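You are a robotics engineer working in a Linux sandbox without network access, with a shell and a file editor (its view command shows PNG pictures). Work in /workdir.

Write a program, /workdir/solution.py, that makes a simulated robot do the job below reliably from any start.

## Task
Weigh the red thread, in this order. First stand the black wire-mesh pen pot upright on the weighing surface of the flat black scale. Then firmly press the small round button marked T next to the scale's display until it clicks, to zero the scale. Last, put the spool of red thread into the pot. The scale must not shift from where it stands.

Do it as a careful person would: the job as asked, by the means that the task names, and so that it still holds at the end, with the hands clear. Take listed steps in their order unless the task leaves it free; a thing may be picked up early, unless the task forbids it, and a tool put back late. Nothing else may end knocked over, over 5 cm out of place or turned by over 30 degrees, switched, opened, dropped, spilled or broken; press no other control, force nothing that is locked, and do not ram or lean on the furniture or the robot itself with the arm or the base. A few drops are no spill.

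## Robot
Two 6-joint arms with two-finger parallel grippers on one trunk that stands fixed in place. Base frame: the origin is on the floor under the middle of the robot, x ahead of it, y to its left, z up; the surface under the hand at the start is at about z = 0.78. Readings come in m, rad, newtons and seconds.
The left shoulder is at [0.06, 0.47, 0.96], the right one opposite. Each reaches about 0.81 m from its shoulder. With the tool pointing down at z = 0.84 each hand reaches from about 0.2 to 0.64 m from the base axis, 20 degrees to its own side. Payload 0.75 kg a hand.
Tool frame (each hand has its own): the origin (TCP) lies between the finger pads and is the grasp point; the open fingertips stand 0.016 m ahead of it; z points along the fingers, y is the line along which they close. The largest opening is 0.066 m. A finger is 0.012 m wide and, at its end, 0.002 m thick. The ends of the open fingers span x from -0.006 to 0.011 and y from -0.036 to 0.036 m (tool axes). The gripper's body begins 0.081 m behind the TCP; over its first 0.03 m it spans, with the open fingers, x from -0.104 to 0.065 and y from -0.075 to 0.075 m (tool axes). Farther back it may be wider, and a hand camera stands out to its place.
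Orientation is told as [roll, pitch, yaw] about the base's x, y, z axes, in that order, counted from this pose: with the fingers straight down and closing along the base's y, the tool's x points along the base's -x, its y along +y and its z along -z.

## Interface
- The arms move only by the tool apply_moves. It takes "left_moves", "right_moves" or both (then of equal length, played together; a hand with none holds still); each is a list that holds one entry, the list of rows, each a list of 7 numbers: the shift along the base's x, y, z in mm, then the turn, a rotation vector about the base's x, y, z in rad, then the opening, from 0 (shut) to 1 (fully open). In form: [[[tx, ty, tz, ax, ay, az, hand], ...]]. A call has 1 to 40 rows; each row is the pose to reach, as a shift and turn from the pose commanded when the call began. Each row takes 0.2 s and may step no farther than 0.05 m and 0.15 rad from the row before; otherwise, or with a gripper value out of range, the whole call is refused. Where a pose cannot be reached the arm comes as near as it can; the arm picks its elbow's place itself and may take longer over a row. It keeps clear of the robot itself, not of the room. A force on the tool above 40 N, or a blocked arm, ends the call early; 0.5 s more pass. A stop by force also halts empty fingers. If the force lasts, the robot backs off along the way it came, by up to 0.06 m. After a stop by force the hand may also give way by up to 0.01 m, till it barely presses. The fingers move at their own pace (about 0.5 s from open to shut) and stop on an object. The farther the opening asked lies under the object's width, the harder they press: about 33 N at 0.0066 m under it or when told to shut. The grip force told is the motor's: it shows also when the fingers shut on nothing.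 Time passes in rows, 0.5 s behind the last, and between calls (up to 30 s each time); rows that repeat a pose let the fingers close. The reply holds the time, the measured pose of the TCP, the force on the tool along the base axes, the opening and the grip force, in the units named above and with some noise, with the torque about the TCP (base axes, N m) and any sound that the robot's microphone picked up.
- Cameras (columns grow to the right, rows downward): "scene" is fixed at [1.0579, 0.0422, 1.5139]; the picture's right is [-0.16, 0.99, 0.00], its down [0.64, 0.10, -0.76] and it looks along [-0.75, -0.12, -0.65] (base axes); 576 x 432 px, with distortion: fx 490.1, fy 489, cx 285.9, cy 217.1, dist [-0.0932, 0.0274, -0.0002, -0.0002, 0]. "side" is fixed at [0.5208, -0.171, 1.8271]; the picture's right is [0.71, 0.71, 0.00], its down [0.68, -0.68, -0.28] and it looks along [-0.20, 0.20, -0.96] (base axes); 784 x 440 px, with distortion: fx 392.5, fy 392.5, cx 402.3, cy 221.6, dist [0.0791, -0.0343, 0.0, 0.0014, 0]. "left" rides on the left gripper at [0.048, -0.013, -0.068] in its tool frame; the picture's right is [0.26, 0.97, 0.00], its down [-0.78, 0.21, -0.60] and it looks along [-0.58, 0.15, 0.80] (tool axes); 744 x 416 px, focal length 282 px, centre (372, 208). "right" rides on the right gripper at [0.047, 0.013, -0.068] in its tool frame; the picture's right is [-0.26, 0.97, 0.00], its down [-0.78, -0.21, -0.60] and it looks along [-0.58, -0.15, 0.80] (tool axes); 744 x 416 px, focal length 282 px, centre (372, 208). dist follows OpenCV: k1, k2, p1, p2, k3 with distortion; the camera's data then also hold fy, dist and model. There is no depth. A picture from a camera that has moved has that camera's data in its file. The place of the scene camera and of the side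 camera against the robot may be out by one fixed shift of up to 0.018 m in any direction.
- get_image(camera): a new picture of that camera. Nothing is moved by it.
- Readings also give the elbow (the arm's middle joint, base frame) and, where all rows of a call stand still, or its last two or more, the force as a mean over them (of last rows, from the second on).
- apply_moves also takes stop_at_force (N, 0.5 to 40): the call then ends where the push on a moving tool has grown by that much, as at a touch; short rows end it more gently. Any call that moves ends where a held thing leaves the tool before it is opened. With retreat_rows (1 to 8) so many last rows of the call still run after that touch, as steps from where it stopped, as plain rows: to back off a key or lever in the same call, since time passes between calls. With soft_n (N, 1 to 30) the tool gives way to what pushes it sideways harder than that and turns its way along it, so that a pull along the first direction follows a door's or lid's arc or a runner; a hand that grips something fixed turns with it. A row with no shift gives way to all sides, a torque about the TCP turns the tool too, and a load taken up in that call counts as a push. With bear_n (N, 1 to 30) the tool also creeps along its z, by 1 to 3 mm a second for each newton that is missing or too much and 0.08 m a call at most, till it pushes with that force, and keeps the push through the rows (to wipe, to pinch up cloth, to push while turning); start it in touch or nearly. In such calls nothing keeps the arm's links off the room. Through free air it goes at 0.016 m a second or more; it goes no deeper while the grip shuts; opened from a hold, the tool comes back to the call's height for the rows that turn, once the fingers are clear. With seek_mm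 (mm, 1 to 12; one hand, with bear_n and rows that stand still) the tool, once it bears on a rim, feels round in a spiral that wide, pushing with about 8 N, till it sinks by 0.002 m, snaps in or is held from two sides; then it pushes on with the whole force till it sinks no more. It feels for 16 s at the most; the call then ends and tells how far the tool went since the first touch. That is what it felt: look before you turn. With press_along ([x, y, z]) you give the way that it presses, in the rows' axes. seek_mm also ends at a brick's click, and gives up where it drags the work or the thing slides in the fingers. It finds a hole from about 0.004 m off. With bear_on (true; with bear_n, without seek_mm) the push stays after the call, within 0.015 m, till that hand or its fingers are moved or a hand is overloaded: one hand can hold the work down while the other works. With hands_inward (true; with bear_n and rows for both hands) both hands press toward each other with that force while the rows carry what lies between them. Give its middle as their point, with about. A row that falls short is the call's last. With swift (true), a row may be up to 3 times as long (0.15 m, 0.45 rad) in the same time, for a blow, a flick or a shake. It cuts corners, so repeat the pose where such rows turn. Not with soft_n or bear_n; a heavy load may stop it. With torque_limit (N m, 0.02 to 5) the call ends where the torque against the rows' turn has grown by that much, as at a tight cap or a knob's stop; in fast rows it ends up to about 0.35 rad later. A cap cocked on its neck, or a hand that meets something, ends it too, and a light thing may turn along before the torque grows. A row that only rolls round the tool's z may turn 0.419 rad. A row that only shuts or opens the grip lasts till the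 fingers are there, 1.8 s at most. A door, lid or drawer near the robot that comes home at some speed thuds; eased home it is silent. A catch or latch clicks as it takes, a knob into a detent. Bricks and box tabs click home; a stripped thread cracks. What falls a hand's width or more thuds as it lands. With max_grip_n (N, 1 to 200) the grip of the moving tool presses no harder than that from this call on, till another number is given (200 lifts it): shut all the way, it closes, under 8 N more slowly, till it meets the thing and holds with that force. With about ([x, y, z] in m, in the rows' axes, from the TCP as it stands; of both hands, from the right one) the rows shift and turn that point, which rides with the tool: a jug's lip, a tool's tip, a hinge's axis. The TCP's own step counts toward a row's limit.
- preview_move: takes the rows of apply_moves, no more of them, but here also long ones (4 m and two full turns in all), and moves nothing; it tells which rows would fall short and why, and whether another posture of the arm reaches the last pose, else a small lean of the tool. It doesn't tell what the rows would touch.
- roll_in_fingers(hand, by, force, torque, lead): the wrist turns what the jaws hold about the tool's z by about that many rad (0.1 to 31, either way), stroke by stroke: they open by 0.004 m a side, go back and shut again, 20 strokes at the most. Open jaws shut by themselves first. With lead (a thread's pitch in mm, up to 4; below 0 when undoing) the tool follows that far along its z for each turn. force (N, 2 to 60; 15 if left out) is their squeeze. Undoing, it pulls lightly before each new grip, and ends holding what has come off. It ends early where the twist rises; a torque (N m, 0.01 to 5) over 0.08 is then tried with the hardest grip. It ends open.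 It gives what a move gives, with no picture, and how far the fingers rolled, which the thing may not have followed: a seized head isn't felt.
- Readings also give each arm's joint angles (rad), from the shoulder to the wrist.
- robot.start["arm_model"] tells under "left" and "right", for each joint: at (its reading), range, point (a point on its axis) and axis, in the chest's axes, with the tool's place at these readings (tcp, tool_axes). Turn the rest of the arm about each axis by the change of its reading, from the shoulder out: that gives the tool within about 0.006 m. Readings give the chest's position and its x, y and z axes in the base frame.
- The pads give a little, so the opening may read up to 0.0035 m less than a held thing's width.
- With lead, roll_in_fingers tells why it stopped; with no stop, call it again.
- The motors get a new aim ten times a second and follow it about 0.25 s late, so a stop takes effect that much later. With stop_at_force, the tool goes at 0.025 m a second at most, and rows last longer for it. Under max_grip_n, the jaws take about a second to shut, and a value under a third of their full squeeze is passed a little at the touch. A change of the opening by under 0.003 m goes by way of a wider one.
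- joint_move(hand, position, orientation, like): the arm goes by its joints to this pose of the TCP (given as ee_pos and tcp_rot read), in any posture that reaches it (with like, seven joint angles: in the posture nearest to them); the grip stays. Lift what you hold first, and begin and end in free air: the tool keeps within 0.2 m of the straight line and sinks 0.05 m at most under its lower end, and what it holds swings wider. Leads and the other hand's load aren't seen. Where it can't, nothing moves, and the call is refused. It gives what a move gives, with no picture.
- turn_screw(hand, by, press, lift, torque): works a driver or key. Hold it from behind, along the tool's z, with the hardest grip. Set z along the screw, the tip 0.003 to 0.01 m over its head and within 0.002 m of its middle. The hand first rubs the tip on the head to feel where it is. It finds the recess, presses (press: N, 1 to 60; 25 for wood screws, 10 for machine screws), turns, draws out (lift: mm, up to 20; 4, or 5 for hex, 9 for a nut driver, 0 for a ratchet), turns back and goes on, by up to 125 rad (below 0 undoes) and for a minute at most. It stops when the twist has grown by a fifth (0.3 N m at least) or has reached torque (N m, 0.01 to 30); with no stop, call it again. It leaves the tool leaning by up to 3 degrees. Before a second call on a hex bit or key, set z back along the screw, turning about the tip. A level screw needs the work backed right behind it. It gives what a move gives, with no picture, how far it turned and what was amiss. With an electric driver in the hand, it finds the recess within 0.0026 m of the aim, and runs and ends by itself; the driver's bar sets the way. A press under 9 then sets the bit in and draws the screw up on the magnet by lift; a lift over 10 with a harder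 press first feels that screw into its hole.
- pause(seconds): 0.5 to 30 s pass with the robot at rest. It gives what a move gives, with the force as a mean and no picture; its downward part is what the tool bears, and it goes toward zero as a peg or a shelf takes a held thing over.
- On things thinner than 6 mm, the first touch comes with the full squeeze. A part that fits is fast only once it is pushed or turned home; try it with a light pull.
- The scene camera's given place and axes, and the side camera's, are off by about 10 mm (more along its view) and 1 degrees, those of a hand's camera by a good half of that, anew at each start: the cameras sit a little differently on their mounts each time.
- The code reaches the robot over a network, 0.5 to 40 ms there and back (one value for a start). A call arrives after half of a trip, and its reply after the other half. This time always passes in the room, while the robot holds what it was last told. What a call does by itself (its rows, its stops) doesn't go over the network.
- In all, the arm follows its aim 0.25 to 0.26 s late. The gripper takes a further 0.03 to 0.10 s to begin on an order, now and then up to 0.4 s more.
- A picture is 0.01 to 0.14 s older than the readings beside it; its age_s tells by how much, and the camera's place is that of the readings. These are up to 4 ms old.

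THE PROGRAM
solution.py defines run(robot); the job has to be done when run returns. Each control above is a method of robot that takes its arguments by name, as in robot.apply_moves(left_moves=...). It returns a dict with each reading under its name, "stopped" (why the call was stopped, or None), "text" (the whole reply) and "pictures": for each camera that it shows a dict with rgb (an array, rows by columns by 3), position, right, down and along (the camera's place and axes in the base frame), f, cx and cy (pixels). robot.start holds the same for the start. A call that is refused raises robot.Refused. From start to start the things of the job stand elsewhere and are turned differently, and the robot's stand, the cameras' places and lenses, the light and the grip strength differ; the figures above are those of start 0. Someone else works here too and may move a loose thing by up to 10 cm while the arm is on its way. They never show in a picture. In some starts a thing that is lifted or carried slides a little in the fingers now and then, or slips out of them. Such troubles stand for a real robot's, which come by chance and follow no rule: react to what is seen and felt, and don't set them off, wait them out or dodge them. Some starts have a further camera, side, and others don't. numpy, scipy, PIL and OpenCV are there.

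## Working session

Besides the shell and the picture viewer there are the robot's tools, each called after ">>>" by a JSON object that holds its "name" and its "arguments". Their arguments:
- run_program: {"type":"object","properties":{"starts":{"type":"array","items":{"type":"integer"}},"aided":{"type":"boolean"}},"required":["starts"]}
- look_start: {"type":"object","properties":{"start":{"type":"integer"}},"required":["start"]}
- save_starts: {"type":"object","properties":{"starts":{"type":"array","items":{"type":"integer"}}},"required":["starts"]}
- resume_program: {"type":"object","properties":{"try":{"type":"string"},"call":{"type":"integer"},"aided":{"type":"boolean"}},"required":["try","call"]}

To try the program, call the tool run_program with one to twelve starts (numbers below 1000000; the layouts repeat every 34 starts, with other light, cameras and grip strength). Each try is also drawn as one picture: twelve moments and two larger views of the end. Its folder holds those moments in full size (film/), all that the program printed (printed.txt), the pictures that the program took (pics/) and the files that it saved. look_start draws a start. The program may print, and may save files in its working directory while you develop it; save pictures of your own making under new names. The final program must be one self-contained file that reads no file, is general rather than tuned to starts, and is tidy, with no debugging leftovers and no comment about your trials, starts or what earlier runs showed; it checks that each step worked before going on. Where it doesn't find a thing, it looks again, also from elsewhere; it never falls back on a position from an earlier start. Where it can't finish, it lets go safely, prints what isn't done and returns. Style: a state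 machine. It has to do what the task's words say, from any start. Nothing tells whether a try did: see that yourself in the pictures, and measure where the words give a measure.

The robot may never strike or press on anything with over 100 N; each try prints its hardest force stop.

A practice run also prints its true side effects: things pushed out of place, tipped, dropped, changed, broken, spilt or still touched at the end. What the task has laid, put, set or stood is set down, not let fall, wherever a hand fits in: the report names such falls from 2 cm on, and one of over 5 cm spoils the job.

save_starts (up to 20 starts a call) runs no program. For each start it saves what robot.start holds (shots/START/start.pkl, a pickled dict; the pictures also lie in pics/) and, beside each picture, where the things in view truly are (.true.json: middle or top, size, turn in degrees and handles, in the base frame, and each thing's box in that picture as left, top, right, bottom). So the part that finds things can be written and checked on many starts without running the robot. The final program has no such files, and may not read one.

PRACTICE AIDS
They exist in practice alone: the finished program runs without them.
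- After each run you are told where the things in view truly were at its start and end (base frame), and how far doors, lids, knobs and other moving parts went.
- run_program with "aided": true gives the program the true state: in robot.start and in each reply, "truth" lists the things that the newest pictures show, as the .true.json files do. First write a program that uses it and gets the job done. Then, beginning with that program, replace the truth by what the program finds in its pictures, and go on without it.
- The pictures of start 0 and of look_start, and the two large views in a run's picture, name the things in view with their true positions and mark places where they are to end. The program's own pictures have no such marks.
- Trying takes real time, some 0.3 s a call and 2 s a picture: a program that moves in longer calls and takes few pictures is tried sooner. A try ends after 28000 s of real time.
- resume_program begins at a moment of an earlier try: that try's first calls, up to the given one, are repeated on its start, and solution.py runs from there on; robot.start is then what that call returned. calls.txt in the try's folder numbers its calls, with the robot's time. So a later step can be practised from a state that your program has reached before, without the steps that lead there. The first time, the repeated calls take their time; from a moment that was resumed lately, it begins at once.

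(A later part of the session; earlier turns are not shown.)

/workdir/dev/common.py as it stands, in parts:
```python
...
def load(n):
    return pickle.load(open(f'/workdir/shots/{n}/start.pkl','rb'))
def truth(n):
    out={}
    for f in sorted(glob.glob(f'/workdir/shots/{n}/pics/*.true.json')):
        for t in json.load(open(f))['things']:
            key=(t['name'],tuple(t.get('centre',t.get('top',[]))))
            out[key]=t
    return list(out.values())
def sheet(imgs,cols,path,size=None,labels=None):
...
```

View /workdir/view/a.png

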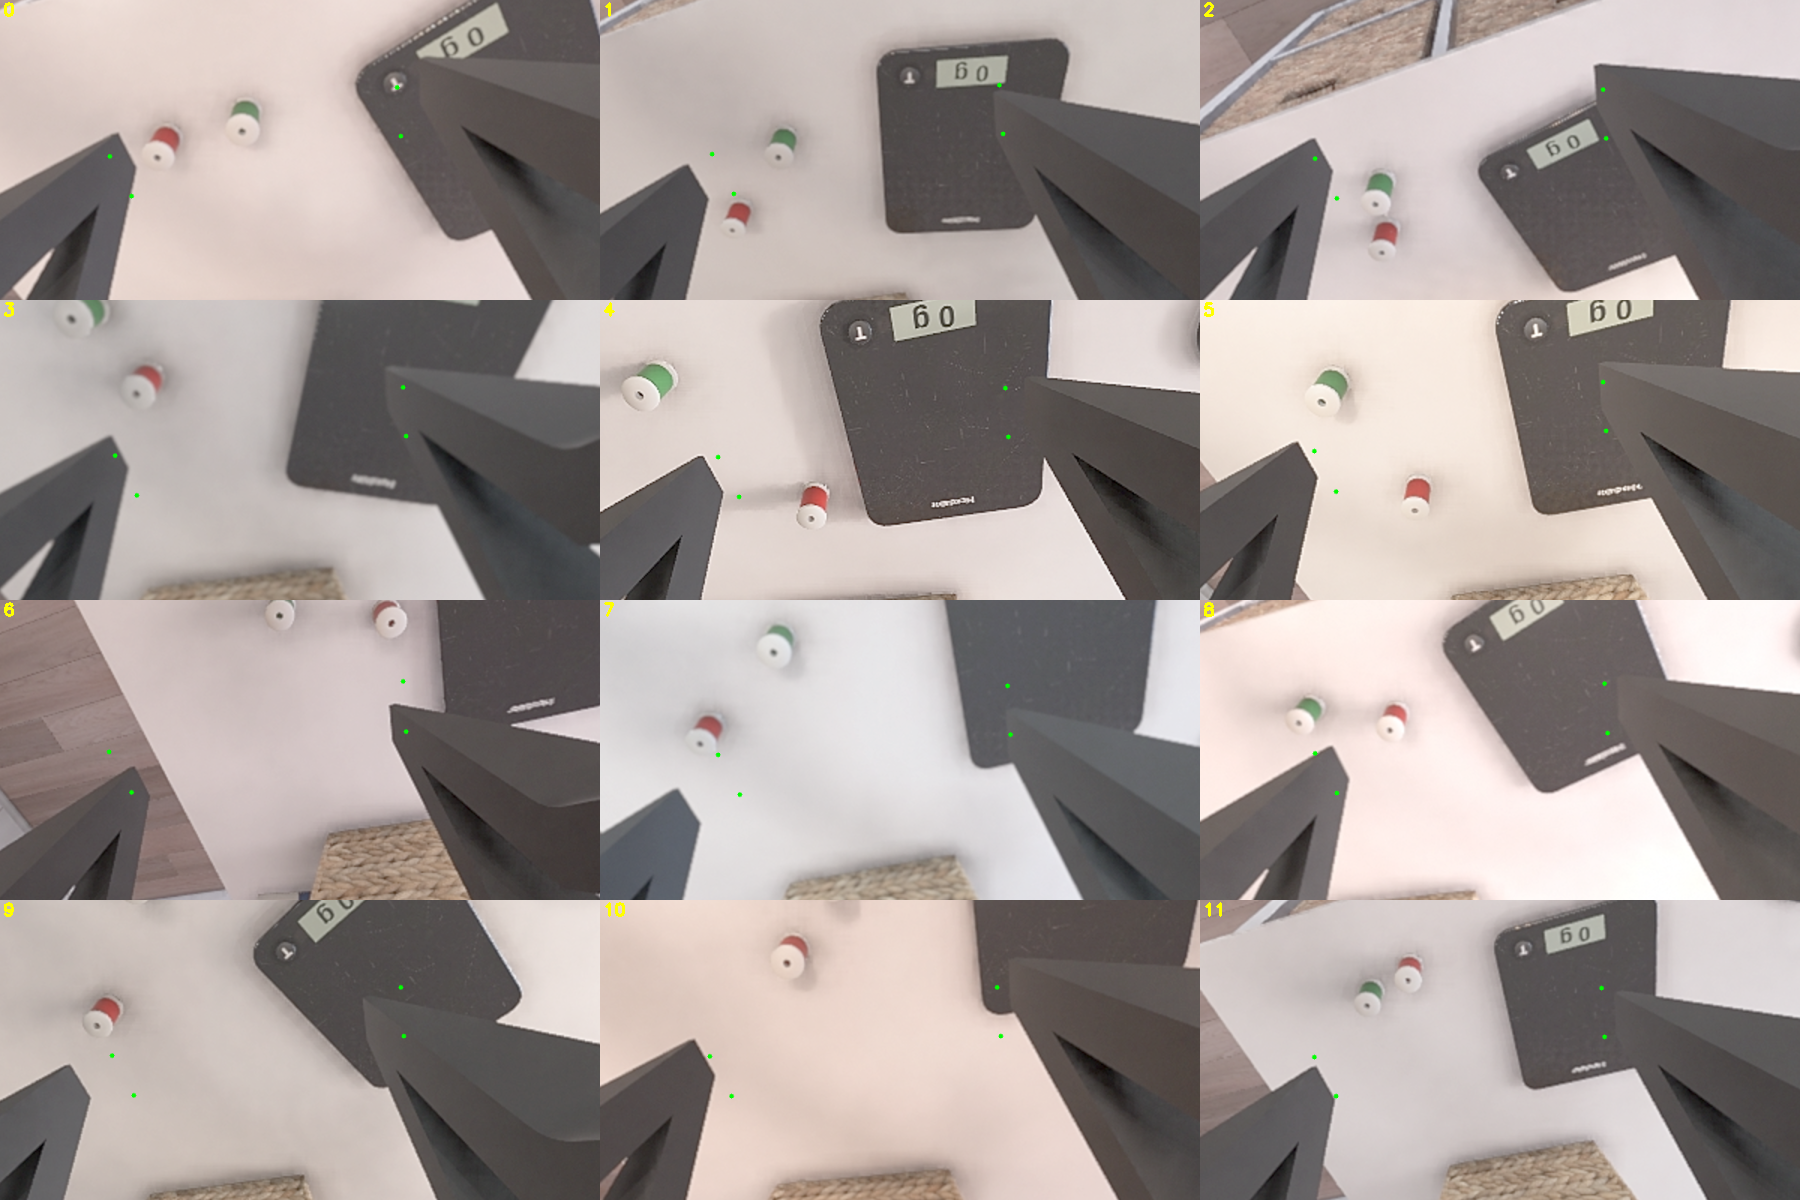

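```bash
cd /workdir; cat > solution.py <<'E'
import numpy as np, pickle, time
from scipy.spatial.transform import Rotation as Rot
R0=np.diag([-1.,1,-1])
def toolR(rpy): return Rot.from_euler('xyz',rpy).as_matrix()@R0
def run(robot):
    log=[]; st={'r':robot.start,'g':{'left':1,'right':1}}
    T={t['name']:t for t in robot.start['truth']}
    def go(h,p,rpy,g=None,hold=2,**kw):
        r=st['r']; g=st['g'][h] if g is None else g; st['g'][h]=g
        d=np.array(p)-r[h+'_ee_pos']; w=Rot.from_matrix(toolR(rpy)@toolR(r[h+'_tcp_rot']).T).as_rotvec()
        n=int(max(1,np.ceil(np.linalg.norm(d)/.03),np.ceil(np.linalg.norm(w)/.12)))
        rows=[[*(1000*d*min(1,(i+1)/n)),*(w*min(1,(i+1)/n)),g] for i in range(n+hold)]
        t=time.time()
        r=robot.apply_moves(**{h+'_moves':[[[float(x) for x in q] for q in rows]]},**kw)
        st['r']=r
        print(h,'want',np.round(p,4),rpy,'got',r[h+'_ee_pos'],r[h+'_tcp_rot'],r[h+'_ft_force'],r['stopped'],list(r.get('pictures',{})),r['clock'],round(time.time()-t,2))
        return r
    def pic(c,tag):
        r=robot.get_image(camera=c); log.append((tag,c,st['r'],r)); return r
    S=np.array(T['parcel scale']['centre'])
    r=go('left',[.35,.3,1.05],[0,0,0]); print(r['text'])
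    r=pic('left','a'); print(r['text'],list(r))
    for g in (1,.75,.5,.25,0):
        go('right',[.33,-.42,.93],[0,0,0],g,hold=4); pic('right',f'g{g}')
    pic('scene','closed'); pic('side','closed')
    for dp,rpy in [((0,0,.2),(0,0,0)),((0,0,.12),(0,0,0)),((0,0,.06),(0,0,0)),((-.05,-.05,.06),(0,0,0)),((0,0,.12),(0,0,.6)),((0,0,.12),(0,0,-.6)),((0,0,.12),(0,.3,0)),((0,0,.12),(0,-.3,0)),((0,0,.12),(.3,0,0)),((0,0,.12),(-.3,0,0)),((0,-.1,.15),(0,0,0)),((0,.08,.15),(0,0,0)),((.05,0,.15),(0,0,0)),((-.05,0,.15),(0,0,0)),((0,0,.12),(0,0,0))]:
        go('right',S+dp,rpy,1); go('right',S+dp,rpy,1); pic('right','s')
    print(robot.preview_move(right_moves=[[[0,300,0,0,0,0,1]]])['text'])
    print(robot.preview_move(right_moves=[[[0,10,0,0,0,0,1]]]))
    pickle.dump(log,open('log.pkl','wb'))
E
```

```text
(no output)
```

>>> {"name": "run_program", "arguments": {"starts": [0], "aided": true}}

```text
start 0: the program ran to its end; ended at 48 s after 61 calls; force stops 0; side effects: none; picture: runs/003_start0/film.png
truly, at the start (base frame, m): pen pot middle [0.385, 0.216, 0.829], turned -165.0 degrees; parcel scale pan top [0.535, -0.063, 0.798], turned -68.0 degrees; parcel scale tare button middle [0.459, -0.154, 0.799], slid to -0.0 (shut 0.0, open 0.002); thread spool middle [0.474, -0.359, 0.801], turned 111.0 degrees; parcel scale middle [0.518, -0.07, 0.789], turned -68.0 degrees; thread spool middle [0.465, -0.28, 0.801], turned -90.0 degrees; pack of black mini mesh middle [0.761, -0.31, 0.877]
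truly, at the end (base frame, m): pen pot middle [0.385, 0.216, 0.829], turned -165.0 degrees; parcel scale pan top [0.535, -0.063, 0.798], turned -68.0 degrees; parcel scale tare button middle [0.459, -0.154, 0.799], slid to -0.0 (shut 0.0, open 0.002); thread spool middle [0.474, -0.359, 0.801], turned 111.0 degrees; parcel scale middle [0.518, -0.07, 0.789], turned -68.0 degrees; thread spool middle [0.465, -0.28, 0.801], turned -90.0 degrees; pack of black mini mesh middle [0.761, -0.31, 0.877]; upper inner right basket middle [0.522, -0.066, 0.545], turned -90.0 degrees; small wicker basket middle [0.828, -0.337, 0.867], turned -92.0 degrees; pack of navy mini mesh middle [0.844, -0.32, 0.88]; blue fringe purse middle [0.744, 0.177, 0.792]
truly, parts that move: parcel scale tare button slides from 0 (shut) to 2 (open) mm: -0 at the start, -0 to -0 on the way, -0 at the end
0.025, -0.005] [-12.7, -11.5, -2.2] None [] 47.4 1.05
right hand would fall short: row 1 (row 1: the arm is stretched; short by 0.3 m and 0.0 rad; no clear posture reaches the last pose from here)
{'stopped': None, 'text': 'right hand would fall short: row 1 (row 1: the arm is stretched; short by 0.01 m and 0.0 rad; no clear posture reaches the last pose from here; it does with the tool turned by [0.192, -0.192, 0.0] rad about the base axes)', 'right hand would fall short': 'row 1 (row 1: the arm is stretched; short by 0.01 m and 0.0 rad; no clear posture reaches the last pose from here; it does with the tool turned by [0.192, -0.192, 0.0] rad about the base axes)', 'truth': [{'name': 'pen pot', 'centre': [0.385, 0.216, 0.829], 'size': [0.08, 0.08, 0.098], 'yaw': -165.0, 'tilt': 0, 'foot_top_z': [0.78, 0.878]}, {'name': 'parcel scale pan', 'top': [0.535, -0.063, 0.798], 'size': [0.146, 0.14], 'yaw':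 -68.0}, {'name': 'parcel scale tare button', 'centre': [0.459, -0.154, 0.799], 'handles': [[0.459, -0.154, 0.801]], 'moves': 'slides', 'axis': [0.0, 0.0, -1.0], 'now': -0.0, 'shut_open': [0.0, 0.002]}, {'name': 'thread spool', 'centre': [0.474, -0.359, 0.801], 'size': [0.028, 0.028, 0.043], 'yaw': 111.0, 'tilt': 0, 'foot_top_z': [0.78, 0.823]}, {'name': 'parcel scale', 'centre': [0.518, -0.07, 0.789], 'size': [0.17, 0.22, 0.018], 'yaw': -68.0, 'tilt': 0, 'foot_top_z': [0.78, 0.798]}, {'name': 'thread spool', 'centre': [0.465, -0.28, 0.801], 'size': [0.028, 0.028, 0.043], 'yaw': -90.0, 'tilt': 0, 'foot_top_z': [0.78, 0.823]}, {'name': 'pack of black mini mesh', 'centre': [0.761, -0.31, 0.877], 'corners': [[0.793, -0.243, 0.797], [0.733, -0.235, 0.997], [0.728, -0.384, 0.997], [0.788, -0.38, 0.797]], 'top_z': 0.997}, {'name': 'upper inner right basket', 'centre': [0.522, -0.066, 0.545], 'size': [0.306, 0.33, 0.306], 'yaw': -90.0, 'tilt': 0, 'foot_top_z': [0.392, 0.698], 'handles': [[0.363, -0.066, 0.683], [0.681, -0.066, 0.683]]}, {'name': 'small wicker basket', 'centre': [0.828, -0.337, 0.867], 'size': [0.283, 0.216, 0.173], 'yaw': -92.0, 'tilt': 0, 'foot_top_z': [0.78, 0.953]}, {'name': 'pack of navy mini mesh', 'centre': [0.844, -0.32, 0.88], 'corners': [[0.893, -0.247, 1.004], [0.812, -0.244, 0.79], [0.799, -0.39, 0.796], [0.887, -0.397, 1.004]], 'top_z': 1.004}, {'name': 'blue fringe purse', 'centre': [0.744, 0.177, 0.792], 'corners': [[0.91, 0.175, 0.796], [0.87, 0.287, 0.795], [0.616, 0.217, 0.781], [0.66, 0.056, 0.784]], 'top_z': 0.812}], 'pictures': {}}
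```

```bash
cd /workdir/runs/003_start0; ls . pics | head -40; head -c 9000 printed.txt | grep -v "^{'stopped"; head -20 calls.txt | cut -c1-200
```

```text
.:
calls.txt
film
film.png
log.pkl
pics
printed.txt
solution.py

pics:
000_left.json
000_left.png
000_right.json
000_right.png
000_scene.json
000_scene.png
000_side.json
000_side.png
002_left.json
002_left.png
005_right.json
005_right.png
007_right.json
007_right.png
009_right.json
009_right.png
011_right.json
011_right.png
014_right.json
014_right.png
015_scene.json
015_scene.png
016_side.json
016_side.png
019_right.json
019_right.png
023_right.json
023_right.png
026_right.json
026_right.png
left want [0.35 0.3  1.05] [0, 0, 0] got [0.3509, 0.2991, 1.0509] [0.005, 0.015, 0.002] [13.7, -9.2, 7.0] None [] 2.6 2.91
clock: 2.6
left_ee_pos: [0.3509, 0.2991, 1.0509]
left_tcp_rot: [0.005, 0.015, 0.002]
left_ft_force: [13.7, -9.2, 7.0]
left_mean force: [12.9, -8.3, 6.5]
left_ft_torque: [0.29, 0.27, -0.02]
left_finger_gap: 0.066
left_grip_force: 0.0
left_joint angles: [0.529, -0.063, 0.0, 1.676, 0.003, 1.545, 0.529]
left_elbow: [0.0943, 0.45, 1.2649]
right_ee_pos: [0.3572, -0.218, 1.0643]
right_tcp_rot: [-0.007, 0.009, 0.002]
right_ft_force: [0.5, -0.9, -0.8]
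right_mean force: [-0.51, -0.66, -0.12]
right_ft_torque: [0.06, 0.05, 0.01]
right_finger_gap: 0.0659
right_grip_force: 0.0
right_joint angles: [0.703, 0.11, 0.0, 1.419, 0.002, 1.623, 0.702]
right_elbow: [0.1308, -0.4123, 1.2516]
left joints allow a turn about the tool's z of: [3.491, -2.443]
chest position: [-0.0001, 0.0, 0.96]
chest axes: [[1.0, 0.0, 0.0], [0.0, 1.0, 0.0], [0.0, 0.0, 1.0]]
taken ['stopped', 'text', 'taken', 'truth', 'pictures']
right want [ 0.33 -0.42  0.93] [0, 0, 0] got [0.3293, -0.4204, 0.9317] [0.005, 0.009, -0.002] [11.2, 2.4, 0.8] None [] 5.8 3.33
right want [ 0.33 -0.42  0.93] [0, 0, 0] got [0.3295, -0.4204, 0.9301] [0.007, 0.002, -0.002] [12.6, 3.0, 0.4] None [] 7.4 1.46
right want [ 0.33 -0.42  0.93] [0, 0, 0] got [0.3291, -0.4195, 0.9299] [0.0, 0.0, 0.005] [9.5, 0.3, 0.3] None [] 9.0 1.54
right want [ 0.33 -0.42  0.93] [0, 0, 0] got [0.3296, -0.4196, 0.9298] [0.0, -0.002, 0.002] [8.9, 2.7, 1.4] None [] 10.6 1.57
right want [ 0.33 -0.42  0.93] [0, 0, 0] got [0.3301, -0.4199, 0.9298] [0.0, -0.005, -0.003] [5.5, 3.0, -2.4] None [] 12.2 1.49
right want [ 0.518 -0.07   0.989] (0, 0, 0) got [0.4973, -0.1126, 0.9816] [-0.002, -0.012, -0.003] [-11.2, -10.1, -3.0] None [] 15.8 3.8
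right want [ 0.518 -0.07   0.989] (0, 0, 0) got [0.4964, -0.113, 0.9769] [-0.01, 0.0, -0.003] [-10.0, -8.3, -2.3] None [] 16.5 0.84
right want [ 0.518 -0.07   0.909] (0, 0, 0) got [0.4978, -0.1077, 0.9599] [-0.019, 0.009, -0.004] [1.4, 1.5, 0.3] None [] 17.5 1.26
right want [ 0.518 -0.07   0.909] (0, 0, 0) got [0.4988, -0.1053, 0.9481] [-0.024, 0.014, -0.002] [0.8, -0.1, -6.2] None [] 18.3 1.6
right want [ 0.518 -0.07   0.849] (0, 0, 0) got [0.5124, -0.0802, 0.8817] [0.009, -0.021, -0.004] [-9.0, -9.8, 0.5] None [] 19.7 1.85
right want [ 0.518 -0.07   0.849] (0, 0, 0) got [0.5113, -0.0803, 0.8703] [0.003, -0.007, 0.0] [-13.1, -12.2, 0.5] None [] 20.4 0.96
right want [ 0.468 -0.12   0.849] (0, 0, 0) got [0.4663, -0.1187, 0.8394] [-0.009, 0.007, 0.002] [20.0, 18.1, -3.3] None [] 22.1 1.9
right want [ 0.468 -0.12   0.849] (0, 0, 0) got [0.4666, -0.1209, 0.8464] [0.0, 0.005, 0.003] [18.1, 16.7, -2.1] None [] 23.2 1.24
right want [ 0.518 -0.07   0.909] (0, 0, 0.6) got [0.5076, -0.0825, 0.9097] [0.024, -0.024, 0.422] [-16.1, -15.0, -1.8] None [] 24.7 1.7
right want [ 0.518 -0.07   0.909] (0, 0, 0.6) got [0.5045, -0.0843, 0.9011] [0.021, 0.002, 0.436] [-12.6, -12.3, -2.0] None [] 25.5 0.96
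right want [ 0.518 -0.07   0.909] (0, 0, -0.6) got [0.5073, -0.0819, 0.908] [0.023, -0.017, 0.379] [-1.2, -0.8, 0.7] None [] 26.3 1.1
right want [ 0.518 -0.07   0.909] (0, 0, -0.6) got [0.5075, -0.0822, 0.9058] [0.019, -0.012, 0.274] [1.1, 0.8, 2.6] None [] 27.2 1.35
right want [ 0.518 -0.07   0.909] (0, 0.3, 0) got [0.5067, -0.0827, 0.9017] [0.016, -0.005, 0.269] [2.2, 2.4, 0.8] None [] 28.0 0.86
right want [ 0.518 -0.07   0.909] (0, 0.3, 0) got [0.505, -0.0833, 0.9018] [0.016, 0.002, 0.262] [-8.3, -8.4, -0.7] None [] 28.8 1.02
right want [ 0.518 -0.07   0.909] (0, -0.3, 0) got [0.5197, -0.0694, 0.8948] [-0.019, -0.288, 0.01] [25.9, 24.3, 1.2] None [] 30.6 1.93
right want [ 0.518 -0.07   0.909] (0, -0.3, 0) got [0.5177, -0.0705, 0.9063] [-0.009, -0.297, -0.004] [26.0, 25.7, 2.1] None [] 31.7 1.23
right want [ 0.518 -0.07   0.909] (0.3, 0, 0) got [0.5171, -0.0686, 0.9302] [0.326, -0.022, -0.017] [-26.9, -18.8, -6.2] None [] 33.5 1.95
right want [ 0.518 -0.07   0.909] (0.3, 0, 0) got [0.5177, -0.0689, 0.9086] [0.304, 0.004, 0.002] [-27.4, -20.0, -5.6] None [] 34.7 1.25
right want [ 0.518 -0.07   0.909] (-0.3, 0, 0) got [0.5185, -0.0716, 0.9109] [0.161, -0.009, -0.004] [-18.6, -16.4, -2.8] None [] 35.7 1.28
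right want [ 0.518 -0.07   0.909] (-0.3, 0, 0) got [0.5159, -0.0745, 0.8998] [0.128, 0.018, -0.001] [-2.1, -2.6, -0.1] None [] 36.5 1.0
right want [ 0.518 -0.17   0.939] (0, 0, 0) got [0.5195, -0.1666, 0.9312] [-0.002, 0.012, 0.005] [28.2, 19.0, 4.1] None [] 38.2 1.99
right want [ 0.518 -0.17   0.939] (0, 0, 0) got [0.5185, -0.1699, 0.939] [0.0, -0.002, 0.005] [27.0, 19.2, 4.0] None [] 39.4 1.25
right want [0.518 0.01  0.939] (0, 0, 0) got [0.5187, -0.1142, 0.9581] [0.026, -0.038, 0.0] [-15.9, -13.8, -4.7] None [] 40.5 1.41
right want [0.518 0.01  0.939] (0, 0, 0) got [0.516, -0.1138, 0.9492] [0.007, -0.014, 0.0] [-4.0, -3.7, 0.6] None [] 41.4 1.92
right want [ 0.568 -0.07   0.939] (0, 0, 0) got [0.5176, -0.1127, 0.9513] [0.016, -0.024, 0.0] [2.1, 2.0, 1.5] None [] 42.2 0.95
right want [ 0.568 -0.07   0.939] (0, 0, 0) got [0.5176, -0.1127, 0.9512] [0.014, -0.024, 0.0] [1.7, 2.3, 1.7] None [] 43.0 0.95
right want [ 0.468 -0.07   0.939] (0, 0, 0) got [0.4674, -0.0711, 0.9222] [-0.02, 0.017, 0.003] [27.3, 26.7, 3.2] None [] 44.6 1.77
right want [ 0.468 -0.07   0.939] (0, 0, 0) got [0.4686, -0.0687, 0.9399] [0.0, -0.002, -0.005] [26.0, 24.9, 5.0] None [] 45.8 1.34
right want [ 0.518 -0.07   0.909] (0, 0, 0) got [0.4806, -0.0695, 0.9457] [0.017, -0.019, -0.005] [-14.7, -13.7, -3.0] None [] 46.7 1.22
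right want [ 0.518 -0.07   0.909] (0, 0, 0) got [0.4862, -0.0704, 0.9418] [0.023, -0.025, -0.005] [-12.7, -11.5, -2.2] None [] 47.4 1.05
right hand would fall short: row 1 (row 1: the arm is stretched; short by 0.3 m and 0.0 rad; no clear posture reaches the last pose from here)
1 2.6 s apply_moves
2 2.6 s get_image
3 5.8 s apply_moves
4 5.8 s get_image
5 7.4 s apply_moves
6 7.5 s get_image
7 9.0 s apply_moves
8 9.1 s get_image
9 10.6 s apply_moves
10 10.7 s get_image
11 12.2 s apply_moves
12 12.3 s get_image
13 12.3 s get_image
14 12.4 s get_image
15 15.8 s apply_moves
16 16.5 s apply_moves
17 16.5 s get_image
18 17.5 s apply_moves
19 18.3 s apply_moves
20 18.3 s get_image
```

View /workdir/runs/003_start0/film.png

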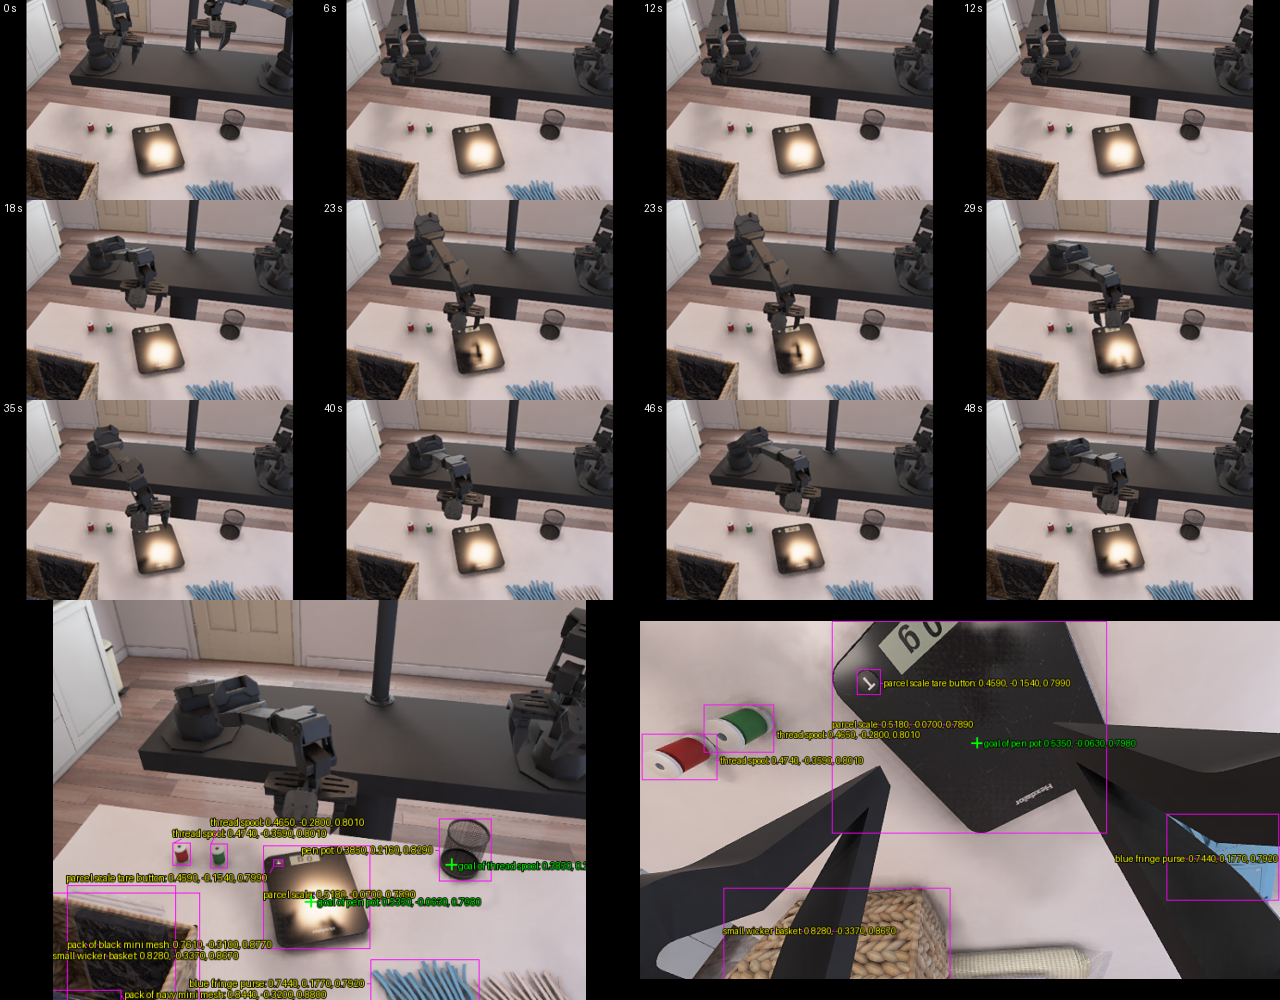

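```bash
cd /workdir/dev; python3 -c "
from common import *
L=pickle.load(open('../runs/003_start0/log.pkl','rb'))
ims=[(255*(l[3]['pictures'][l[1]]['rgb']/255.)**0.7).astype(np.uint8) for l in L]
sheet([ims[i] for i in (1,3,4,5,10,11)],2,'../view/a.png')
sh={'l':np.array([.06,.47]),'r':np.array([.06,-.47])}
for n in range(34):
    T=truth(n); g=lambda k:[t for t in T if t['name']==k]
    pot=np.array(g('pen pot')[0]['centre'][:2]); pan=np.array(g('parcel scale pan')[0]['top'][:2]); b=np.array(g('parcel scale tare button')[0]['centre'][:2])
    sp=[np.array(t['centre'][:2]) for t in g('thread spool') if t['yaw']!=-90][0]; gr=[np.array(t['centre'][:2]) for t in g('thread spool') if t['yaw']==-90][0]
    d=lambda p,h:np.linalg.norm(p-sh[h])
    print(n,'L pot %.2f pan %.2f | R pot %.2f pan %.2f btn %.2f red %.2f | red-green %.3f'%(d(pot,'l'),d(pan,'l'),d(pot,'r'),d(pan,'r'),d(b,'r'),d(sp,'r'),np.linalg.norm(sp-gr)),' best %.2f'%min(max(d(pot,h),d(pan,h)) for h in 'lr'))
"
```

```text
0 L pot 0.41 pan 0.71 | R pot 0.76 pan 0.63 btn 0.51 red 0.43 | red-green 0.080  best 0.71
1 L pot 0.54 pan 0.85 | R pot 0.73 pan 0.57 btn 0.45 red 0.50 | red-green 0.117  best 0.73
2 L pot 0.44 pan 0.69 | R pot 0.89 pan 0.66 btn 0.54 red 0.49 | red-green 0.063  best 0.69
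3 L pot 0.51 pan 0.85 | R pot 0.62 pan 0.52 btn 0.41 red 0.39 | red-green 0.068  best 0.62
4 L pot 0.58 pan 0.80 | R pot 0.62 pan 0.49 btn 0.38 red 0.49 | red-green 0.174  best 0.62
5 L pot 0.50 pan 0.70 | R pot 0.71 pan 0.57 btn 0.46 red 0.49 | red-green 0.133  best 0.70
6 L pot 0.67 pan 0.83 | R pot 0.59 pan 0.48 btn 0.36 red 0.37 | red-green 0.105  best 0.59
7 L pot 0.52 pan 0.75 | R pot 0.65 pan 0.53 btn 0.42 red 0.39 | red-green 0.120  best 0.65
8 L pot 0.52 pan 0.73 | R pot 0.68 pan 0.50 btn 0.38 red 0.38 | red-green 0.093  best 0.68
9 L pot 0.49 pan 0.76 | R pot 0.73 pan 0.49 btn 0.38 red 0.35 | red-green 0.136  best 0.73
10 L pot 0.57 pan 0.66 | R pot 0.72 pan 0.51 btn 0.40 red 0.37 | red-green 0.073  best 0.66
11 L pot 0.59 pan 0.85 | R pot 0.54 pan 0.47 btn 0.35 red 0.31 | red-green 0.054  best 0.54
12 L pot 0.47 pan 0.72 | R pot 0.74 pan 0.53 btn 0.41 red 0.53 | red-green 0.149  best 0.72
13 L pot 0.46 pan 0.68 | R pot 0.70 pan 0.52 btn 0.42 red 0.42 | red-green 0.091  best 0.68
14 L pot 0.58 pan 0.78 | R pot 0.70 pan 0.58 btn 0.47 red 0.42 | red-green 0.121  best 0.70
15 L pot 0.38 pan 0.70 | R pot 0.81 pan 0.50 btn 0.39 red 0.44 | red-green 0.197  best 0.70
16 L pot 0.49 pan 0.65 | R pot 0.75 pan 0.53 btn 0.44 red 0.41 | red-green 0.134  best 0.65
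17 L pot 0.41 pan 0.64 | R pot 0.70 pan 0.56 btn 0.48 red 0.44 | red-green 0.100  best 0.64
18 L pot 0.56 pan 0.75 | R pot 0.61 pan 0.47 btn 0.36 red 0.41 | red-green 0.083  best 0.61
19 L pot 0.41 pan 0.66 | R pot 0.71 pan 0.54 btn 0.43 red 0.49 | red-green 0.147  best 0.66
20 L pot 0.43 pan 0.66 | R pot 0.69 pan 0.58 btn 0.47 red 0.39 | red-green 0.054  best 0.66
21 L pot 0.42 pan 0.67 | R pot 0.75 pan 0.52 btn 0.40 red 0.33 | red-green 0.131  best 0.67
22 L pot 0.58 pan 0.68 | R pot 0.66 pan 0.52 btn 0.41 red 0.48 | red-green 0.180  best 0.66
23 L pot 0.56 pan 0.74 | R pot 0.75 pan 0.49 btn 0.37 red 0.37 | red-green 0.103  best 0.74
24 L pot 0.47 pan 0.65 | R pot 0.71 pan 0.59 btn 0.48 red 0.49 | red-green 0.150  best 0.65
25 L pot 0.54 pan 0.70 | R pot 0.74 pan 0.50 btn 0.39 red 0.45 | red-green 0.092  best 0.70
26 L pot 0.50 pan 0.67 | R pot 0.77 pan 0.51 btn 0.41 red 0.45 | red-green 0.121  best 0.67
27 L pot 0.49 pan 0.73 | R pot 0.67 pan 0.58 btn 0.49 red 0.40 | red-green 0.054  best 0.67
28 L pot 0.47 pan 0.74 | R pot 0.75 pan 0.50 btn 0.39 red 0.28 | red-green 0.117  best 0.74
29 L pot 0.55 pan 0.67 | R pot 0.71 pan 0.54 btn 0.42 red 0.47 | red-green 0.220  best 0.67
30 L pot 0.59 pan 0.76 | R pot 0.72 pan 0.65 btn 0.53 red 0.45 | red-green 0.065  best 0.72
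31 L pot 0.52 pan 0.73 | R pot 0.79 pan 0.47 btn 0.35 red 0.36 | red-green 0.096  best 0.73
32 L pot 0.43 pan 0.60 | R pot 0.76 pan 0.62 btn 0.52 red 0.53 | red-green 0.196  best 0.60
33 L pot 0.59 pan 0.70 | R pot 0.67 pan 0.53 btn 0.41 red 0.44 | red-green 0.100  best 0.67
```

View /workdir/view/a.png

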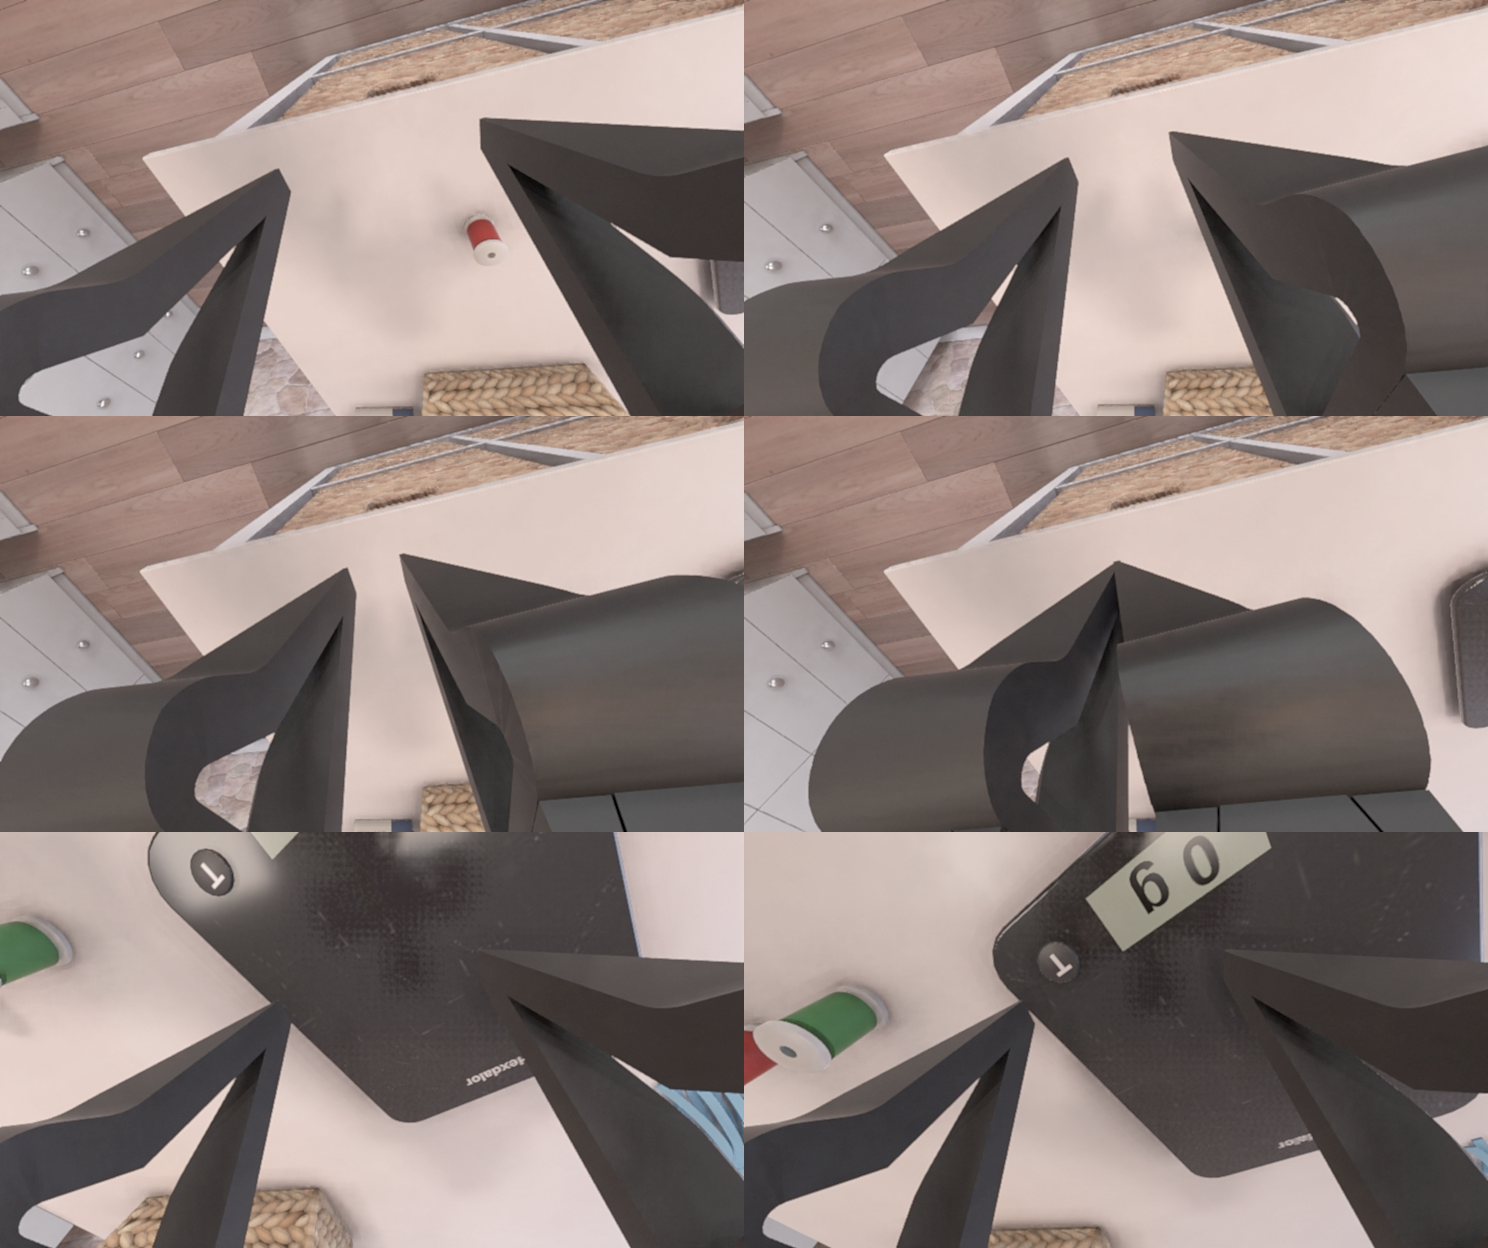

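```bash
cd /workdir/dev; python3 -c "
from common import *
ims=[]
def crop(n,c,name,pad=8,k=0):
    T=[t for t in json.load(open(f'../shots/{n}/pics/000_{c}.true.json'))['things'] if t['name']==name][k]
    l,t,r,b=T['box']; im=load(n)['pictures'][c]['rgb'][max(0,t-pad):b+pad,max(0,l-pad):r+pad]
    return (255*(im/255.)**0.7).astype(np.uint8)
ims=[crop(4,'right','parcel scale'),crop(18,'scene','parcel scale'),crop(24,'scene','parcel scale'),crop(8,'right','pen pot'),crop(4,'left','pen pot'),crop(16,'scene','pen pot'),crop(18,'scene','pen pot'),crop(10,'scene','thread spool'),]
sheet(ims,4,'../view/a.png',(450,450))
"
```

```text
(no output)
```

View /workdir/view/a.png

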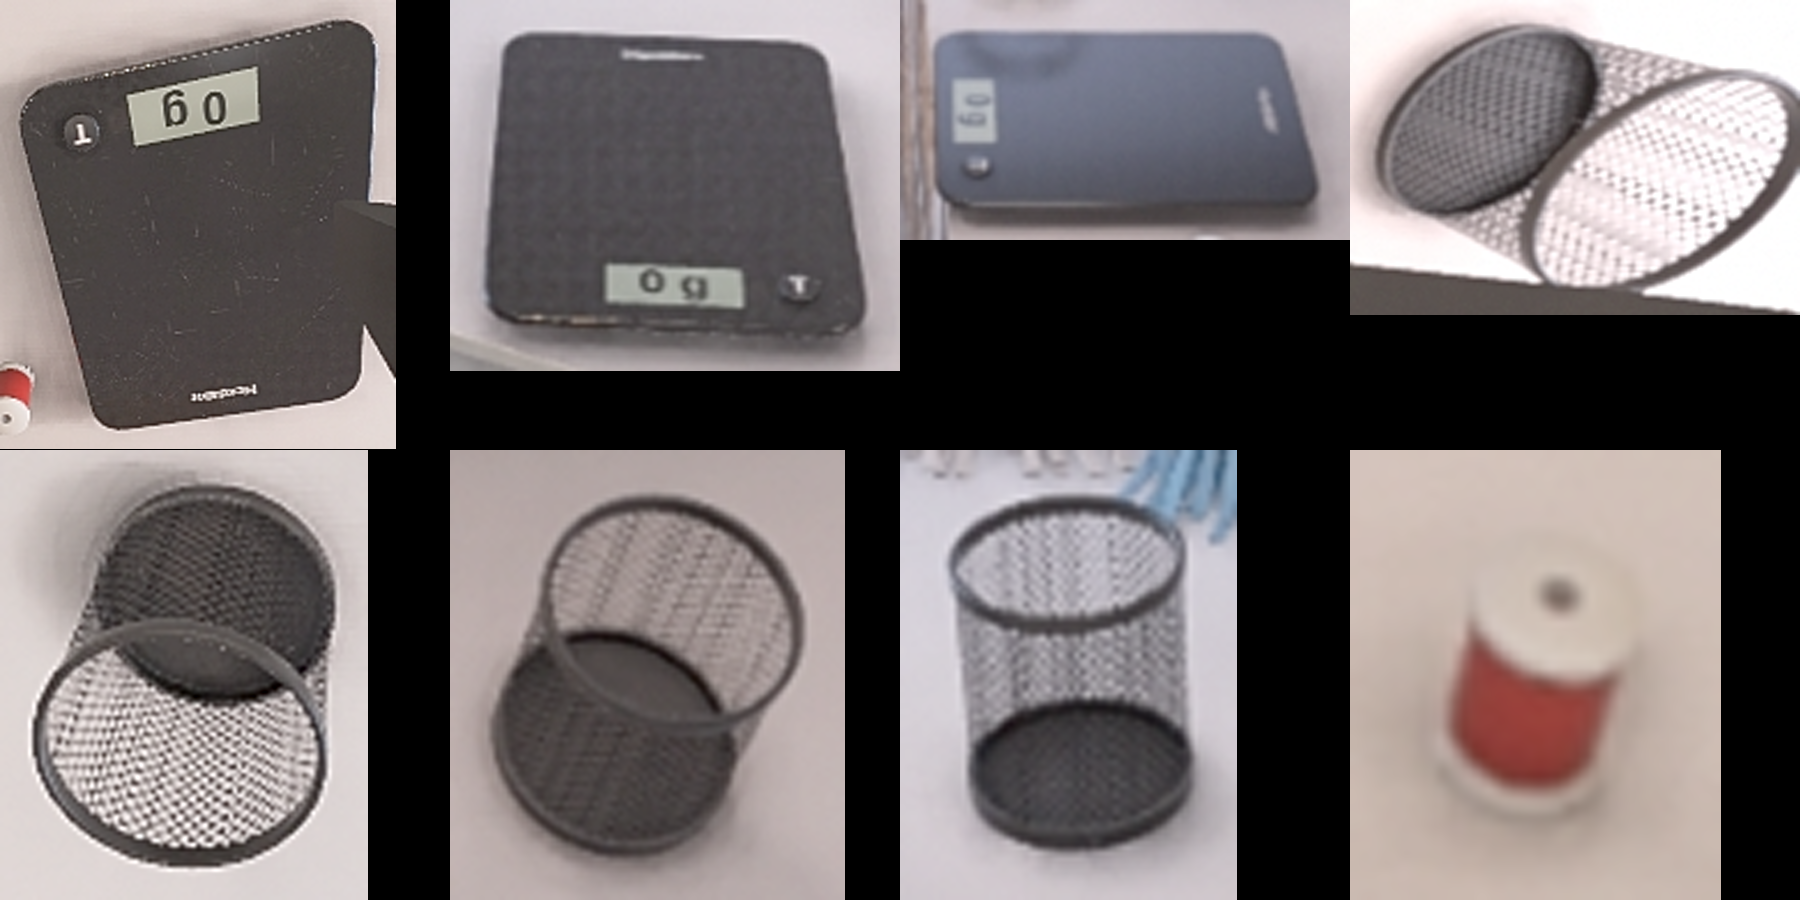

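```bash
cd /workdir; cat > dev/explib.py <<'E'
import numpy as np, pickle, time
from scipy.spatial.transform import Rotation as Rot
R0=np.diag([-1.,1,-1])
SH={'left':np.array([.06,.47,.96]),'right':np.array([.06,-.47,.96])}
def toolR(rpy): return Rot.from_euler('xyz',rpy).as_matrix()@R0
def orient(h,p,tilt,spin=0.):
    a=np.arctan2(p[1]-SH[h][1],p[0]-SH[h][0])
    return Rot.from_euler('z',a).as_matrix()@Rot.from_euler('y',-tilt).as_matrix()@Rot.from_euler('z',spin).as_matrix()@R0
def wd(h,p,R): return np.linalg.norm(p-.2*R[:,2]-SH[h])
class X:
    def __init__(s,robot):
        s.robot=robot; s.r=robot.start; s.g={'left':1,'right':1}; s.log=[]
        s.T=robot.start.get('truth',[])
    def th(s,name):
        if name=='red': return np.array([t for t in s.T if t['name']=='thread spool' and t['yaw']!=-90][0]['centre'])
        t=[t for t in s.T if t['name']==name][0]
        return np.array(t.get('centre',t.get('top')))
    def pos(s,h): return np.array(s.r[h+'_ee_pos'])
    def rot(s,h): return toolR(s.r[h+'_tcp_rot'])
    def rel(s,h,d,w=(0,0,0),g=None,hold=2,step=.03,**kw):
        g=s.g[h] if g is None else g; s.g[h]=g
        d=np.array(d,float); w=np.array(w,float)
        n=int(max(1,np.ceil(np.linalg.norm(d)/step),np.ceil(np.linalg.norm(w)/.12)))
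        rows=[[*(1000*d*min(1,(i+1)/n)),*(w*min(1,(i+1)/n)),g] for i in range(n+hold)]
        s.r=r=s.robot.apply_moves(**{h+'_moves':[[[float(x) for x in q] for q in rows]]},**kw)
        extra=[k for k in r if not k.startswith(('left','right','chest')) and k not in ('clock','stopped','text','truth','pictures')]
        print(h,'d',np.round(d,4),'got',r[h+'_ee_pos'],r[h+'_tcp_rot'],'F',r[h+'_ft_force'],'gap',r[h+'_finger_gap'],r['stopped'],r['clock'],{k:r[k] for k in extra})
        return r
    def go(s,h,p,R,g=None,**kw):
        return s.rel(h,np.array(p)-s.pos(h),Rot.from_matrix(R@s.rot(h).T).as_rotvec(),g,**kw)
    def pic(s,c,tag):
        r=s.robot.get_image(camera=c); s.log.append(dict(tag=tag,cam=c,read={k:v for k,v in s.r.items() if k not in('pictures','truth')},pic=r['pictures'][c],truth=r.get('truth'))); return r
    def save(s): pickle.dump(s.log,open('log.pkl','wb'))
E
cat dev/explib.py > solution.py; cat >> solution.py <<'E'
def run(robot):
    x=X(robot); S=x.th('parcel scale'); P=x.th('pen pot'); K=x.th('red'); B=x.th('parcel scale tare button')
    D=np.radians
    def view(h,tgt,dist,tilt,spin,tag):
        for t in np.arange(tilt,D(50),D(2)):
            R=orient(h,tgt,t,spin); p=tgt-dist*R[:,2]
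            if wd(h,p,R)<.585: break
        x.go(h,p,R,1); x.go(h,p,R,1); x.pic(h,tag)
    def calib(h,p):
        R=orient(h,p,0)
        for g in (1,.7,.4,0):
            x.go(h,p,R,g,hold=4); x.pic(h,f'g{g}')
    x.go('left',[.35,.45,1.0],R0); x.go('right',[.35,-.45,1.0],R0)
    calib('left',np.array([.42,.42,.92]))
    view('left',P+[0,0,.05],.12,0,0,'pot')
    view('left',P+[0,0,.05],.05,D(15),0,'pot')
    for d,t,sp in [(.25,20,0),(.2,35,0),(.2,30,.5),(.25,30,-.5)]:
        view('left',S+[-.02,0,0],d,D(t),sp,'scale')
    x.go('left',[.35,.45,1.0],R0)
    calib('right',np.array([.42,-.45,.92]))
    view('right',K+[0,0,.02],.1,0,0,'spool')
    view('right',K+[0,0,.02],.04,0,0,'spool')
    x.rel('right',[0,0,.1])
    for tg,d,t,sp in [(S,.25,0,0),(S,.2,15,0),(S,.17,0,.6),(S,.17,0,-.6),(S,.17,30,0),(B,.15,0,0),(B,.1,15,0),(B,.05,15,0),(B,.15,0,-1.2),(B,.15,0,1.2),(S,.25,0,0)]:
        view('right',tg,d,D(t),sp,'scale')
    x.save()
E
```

```text
(no output)
```

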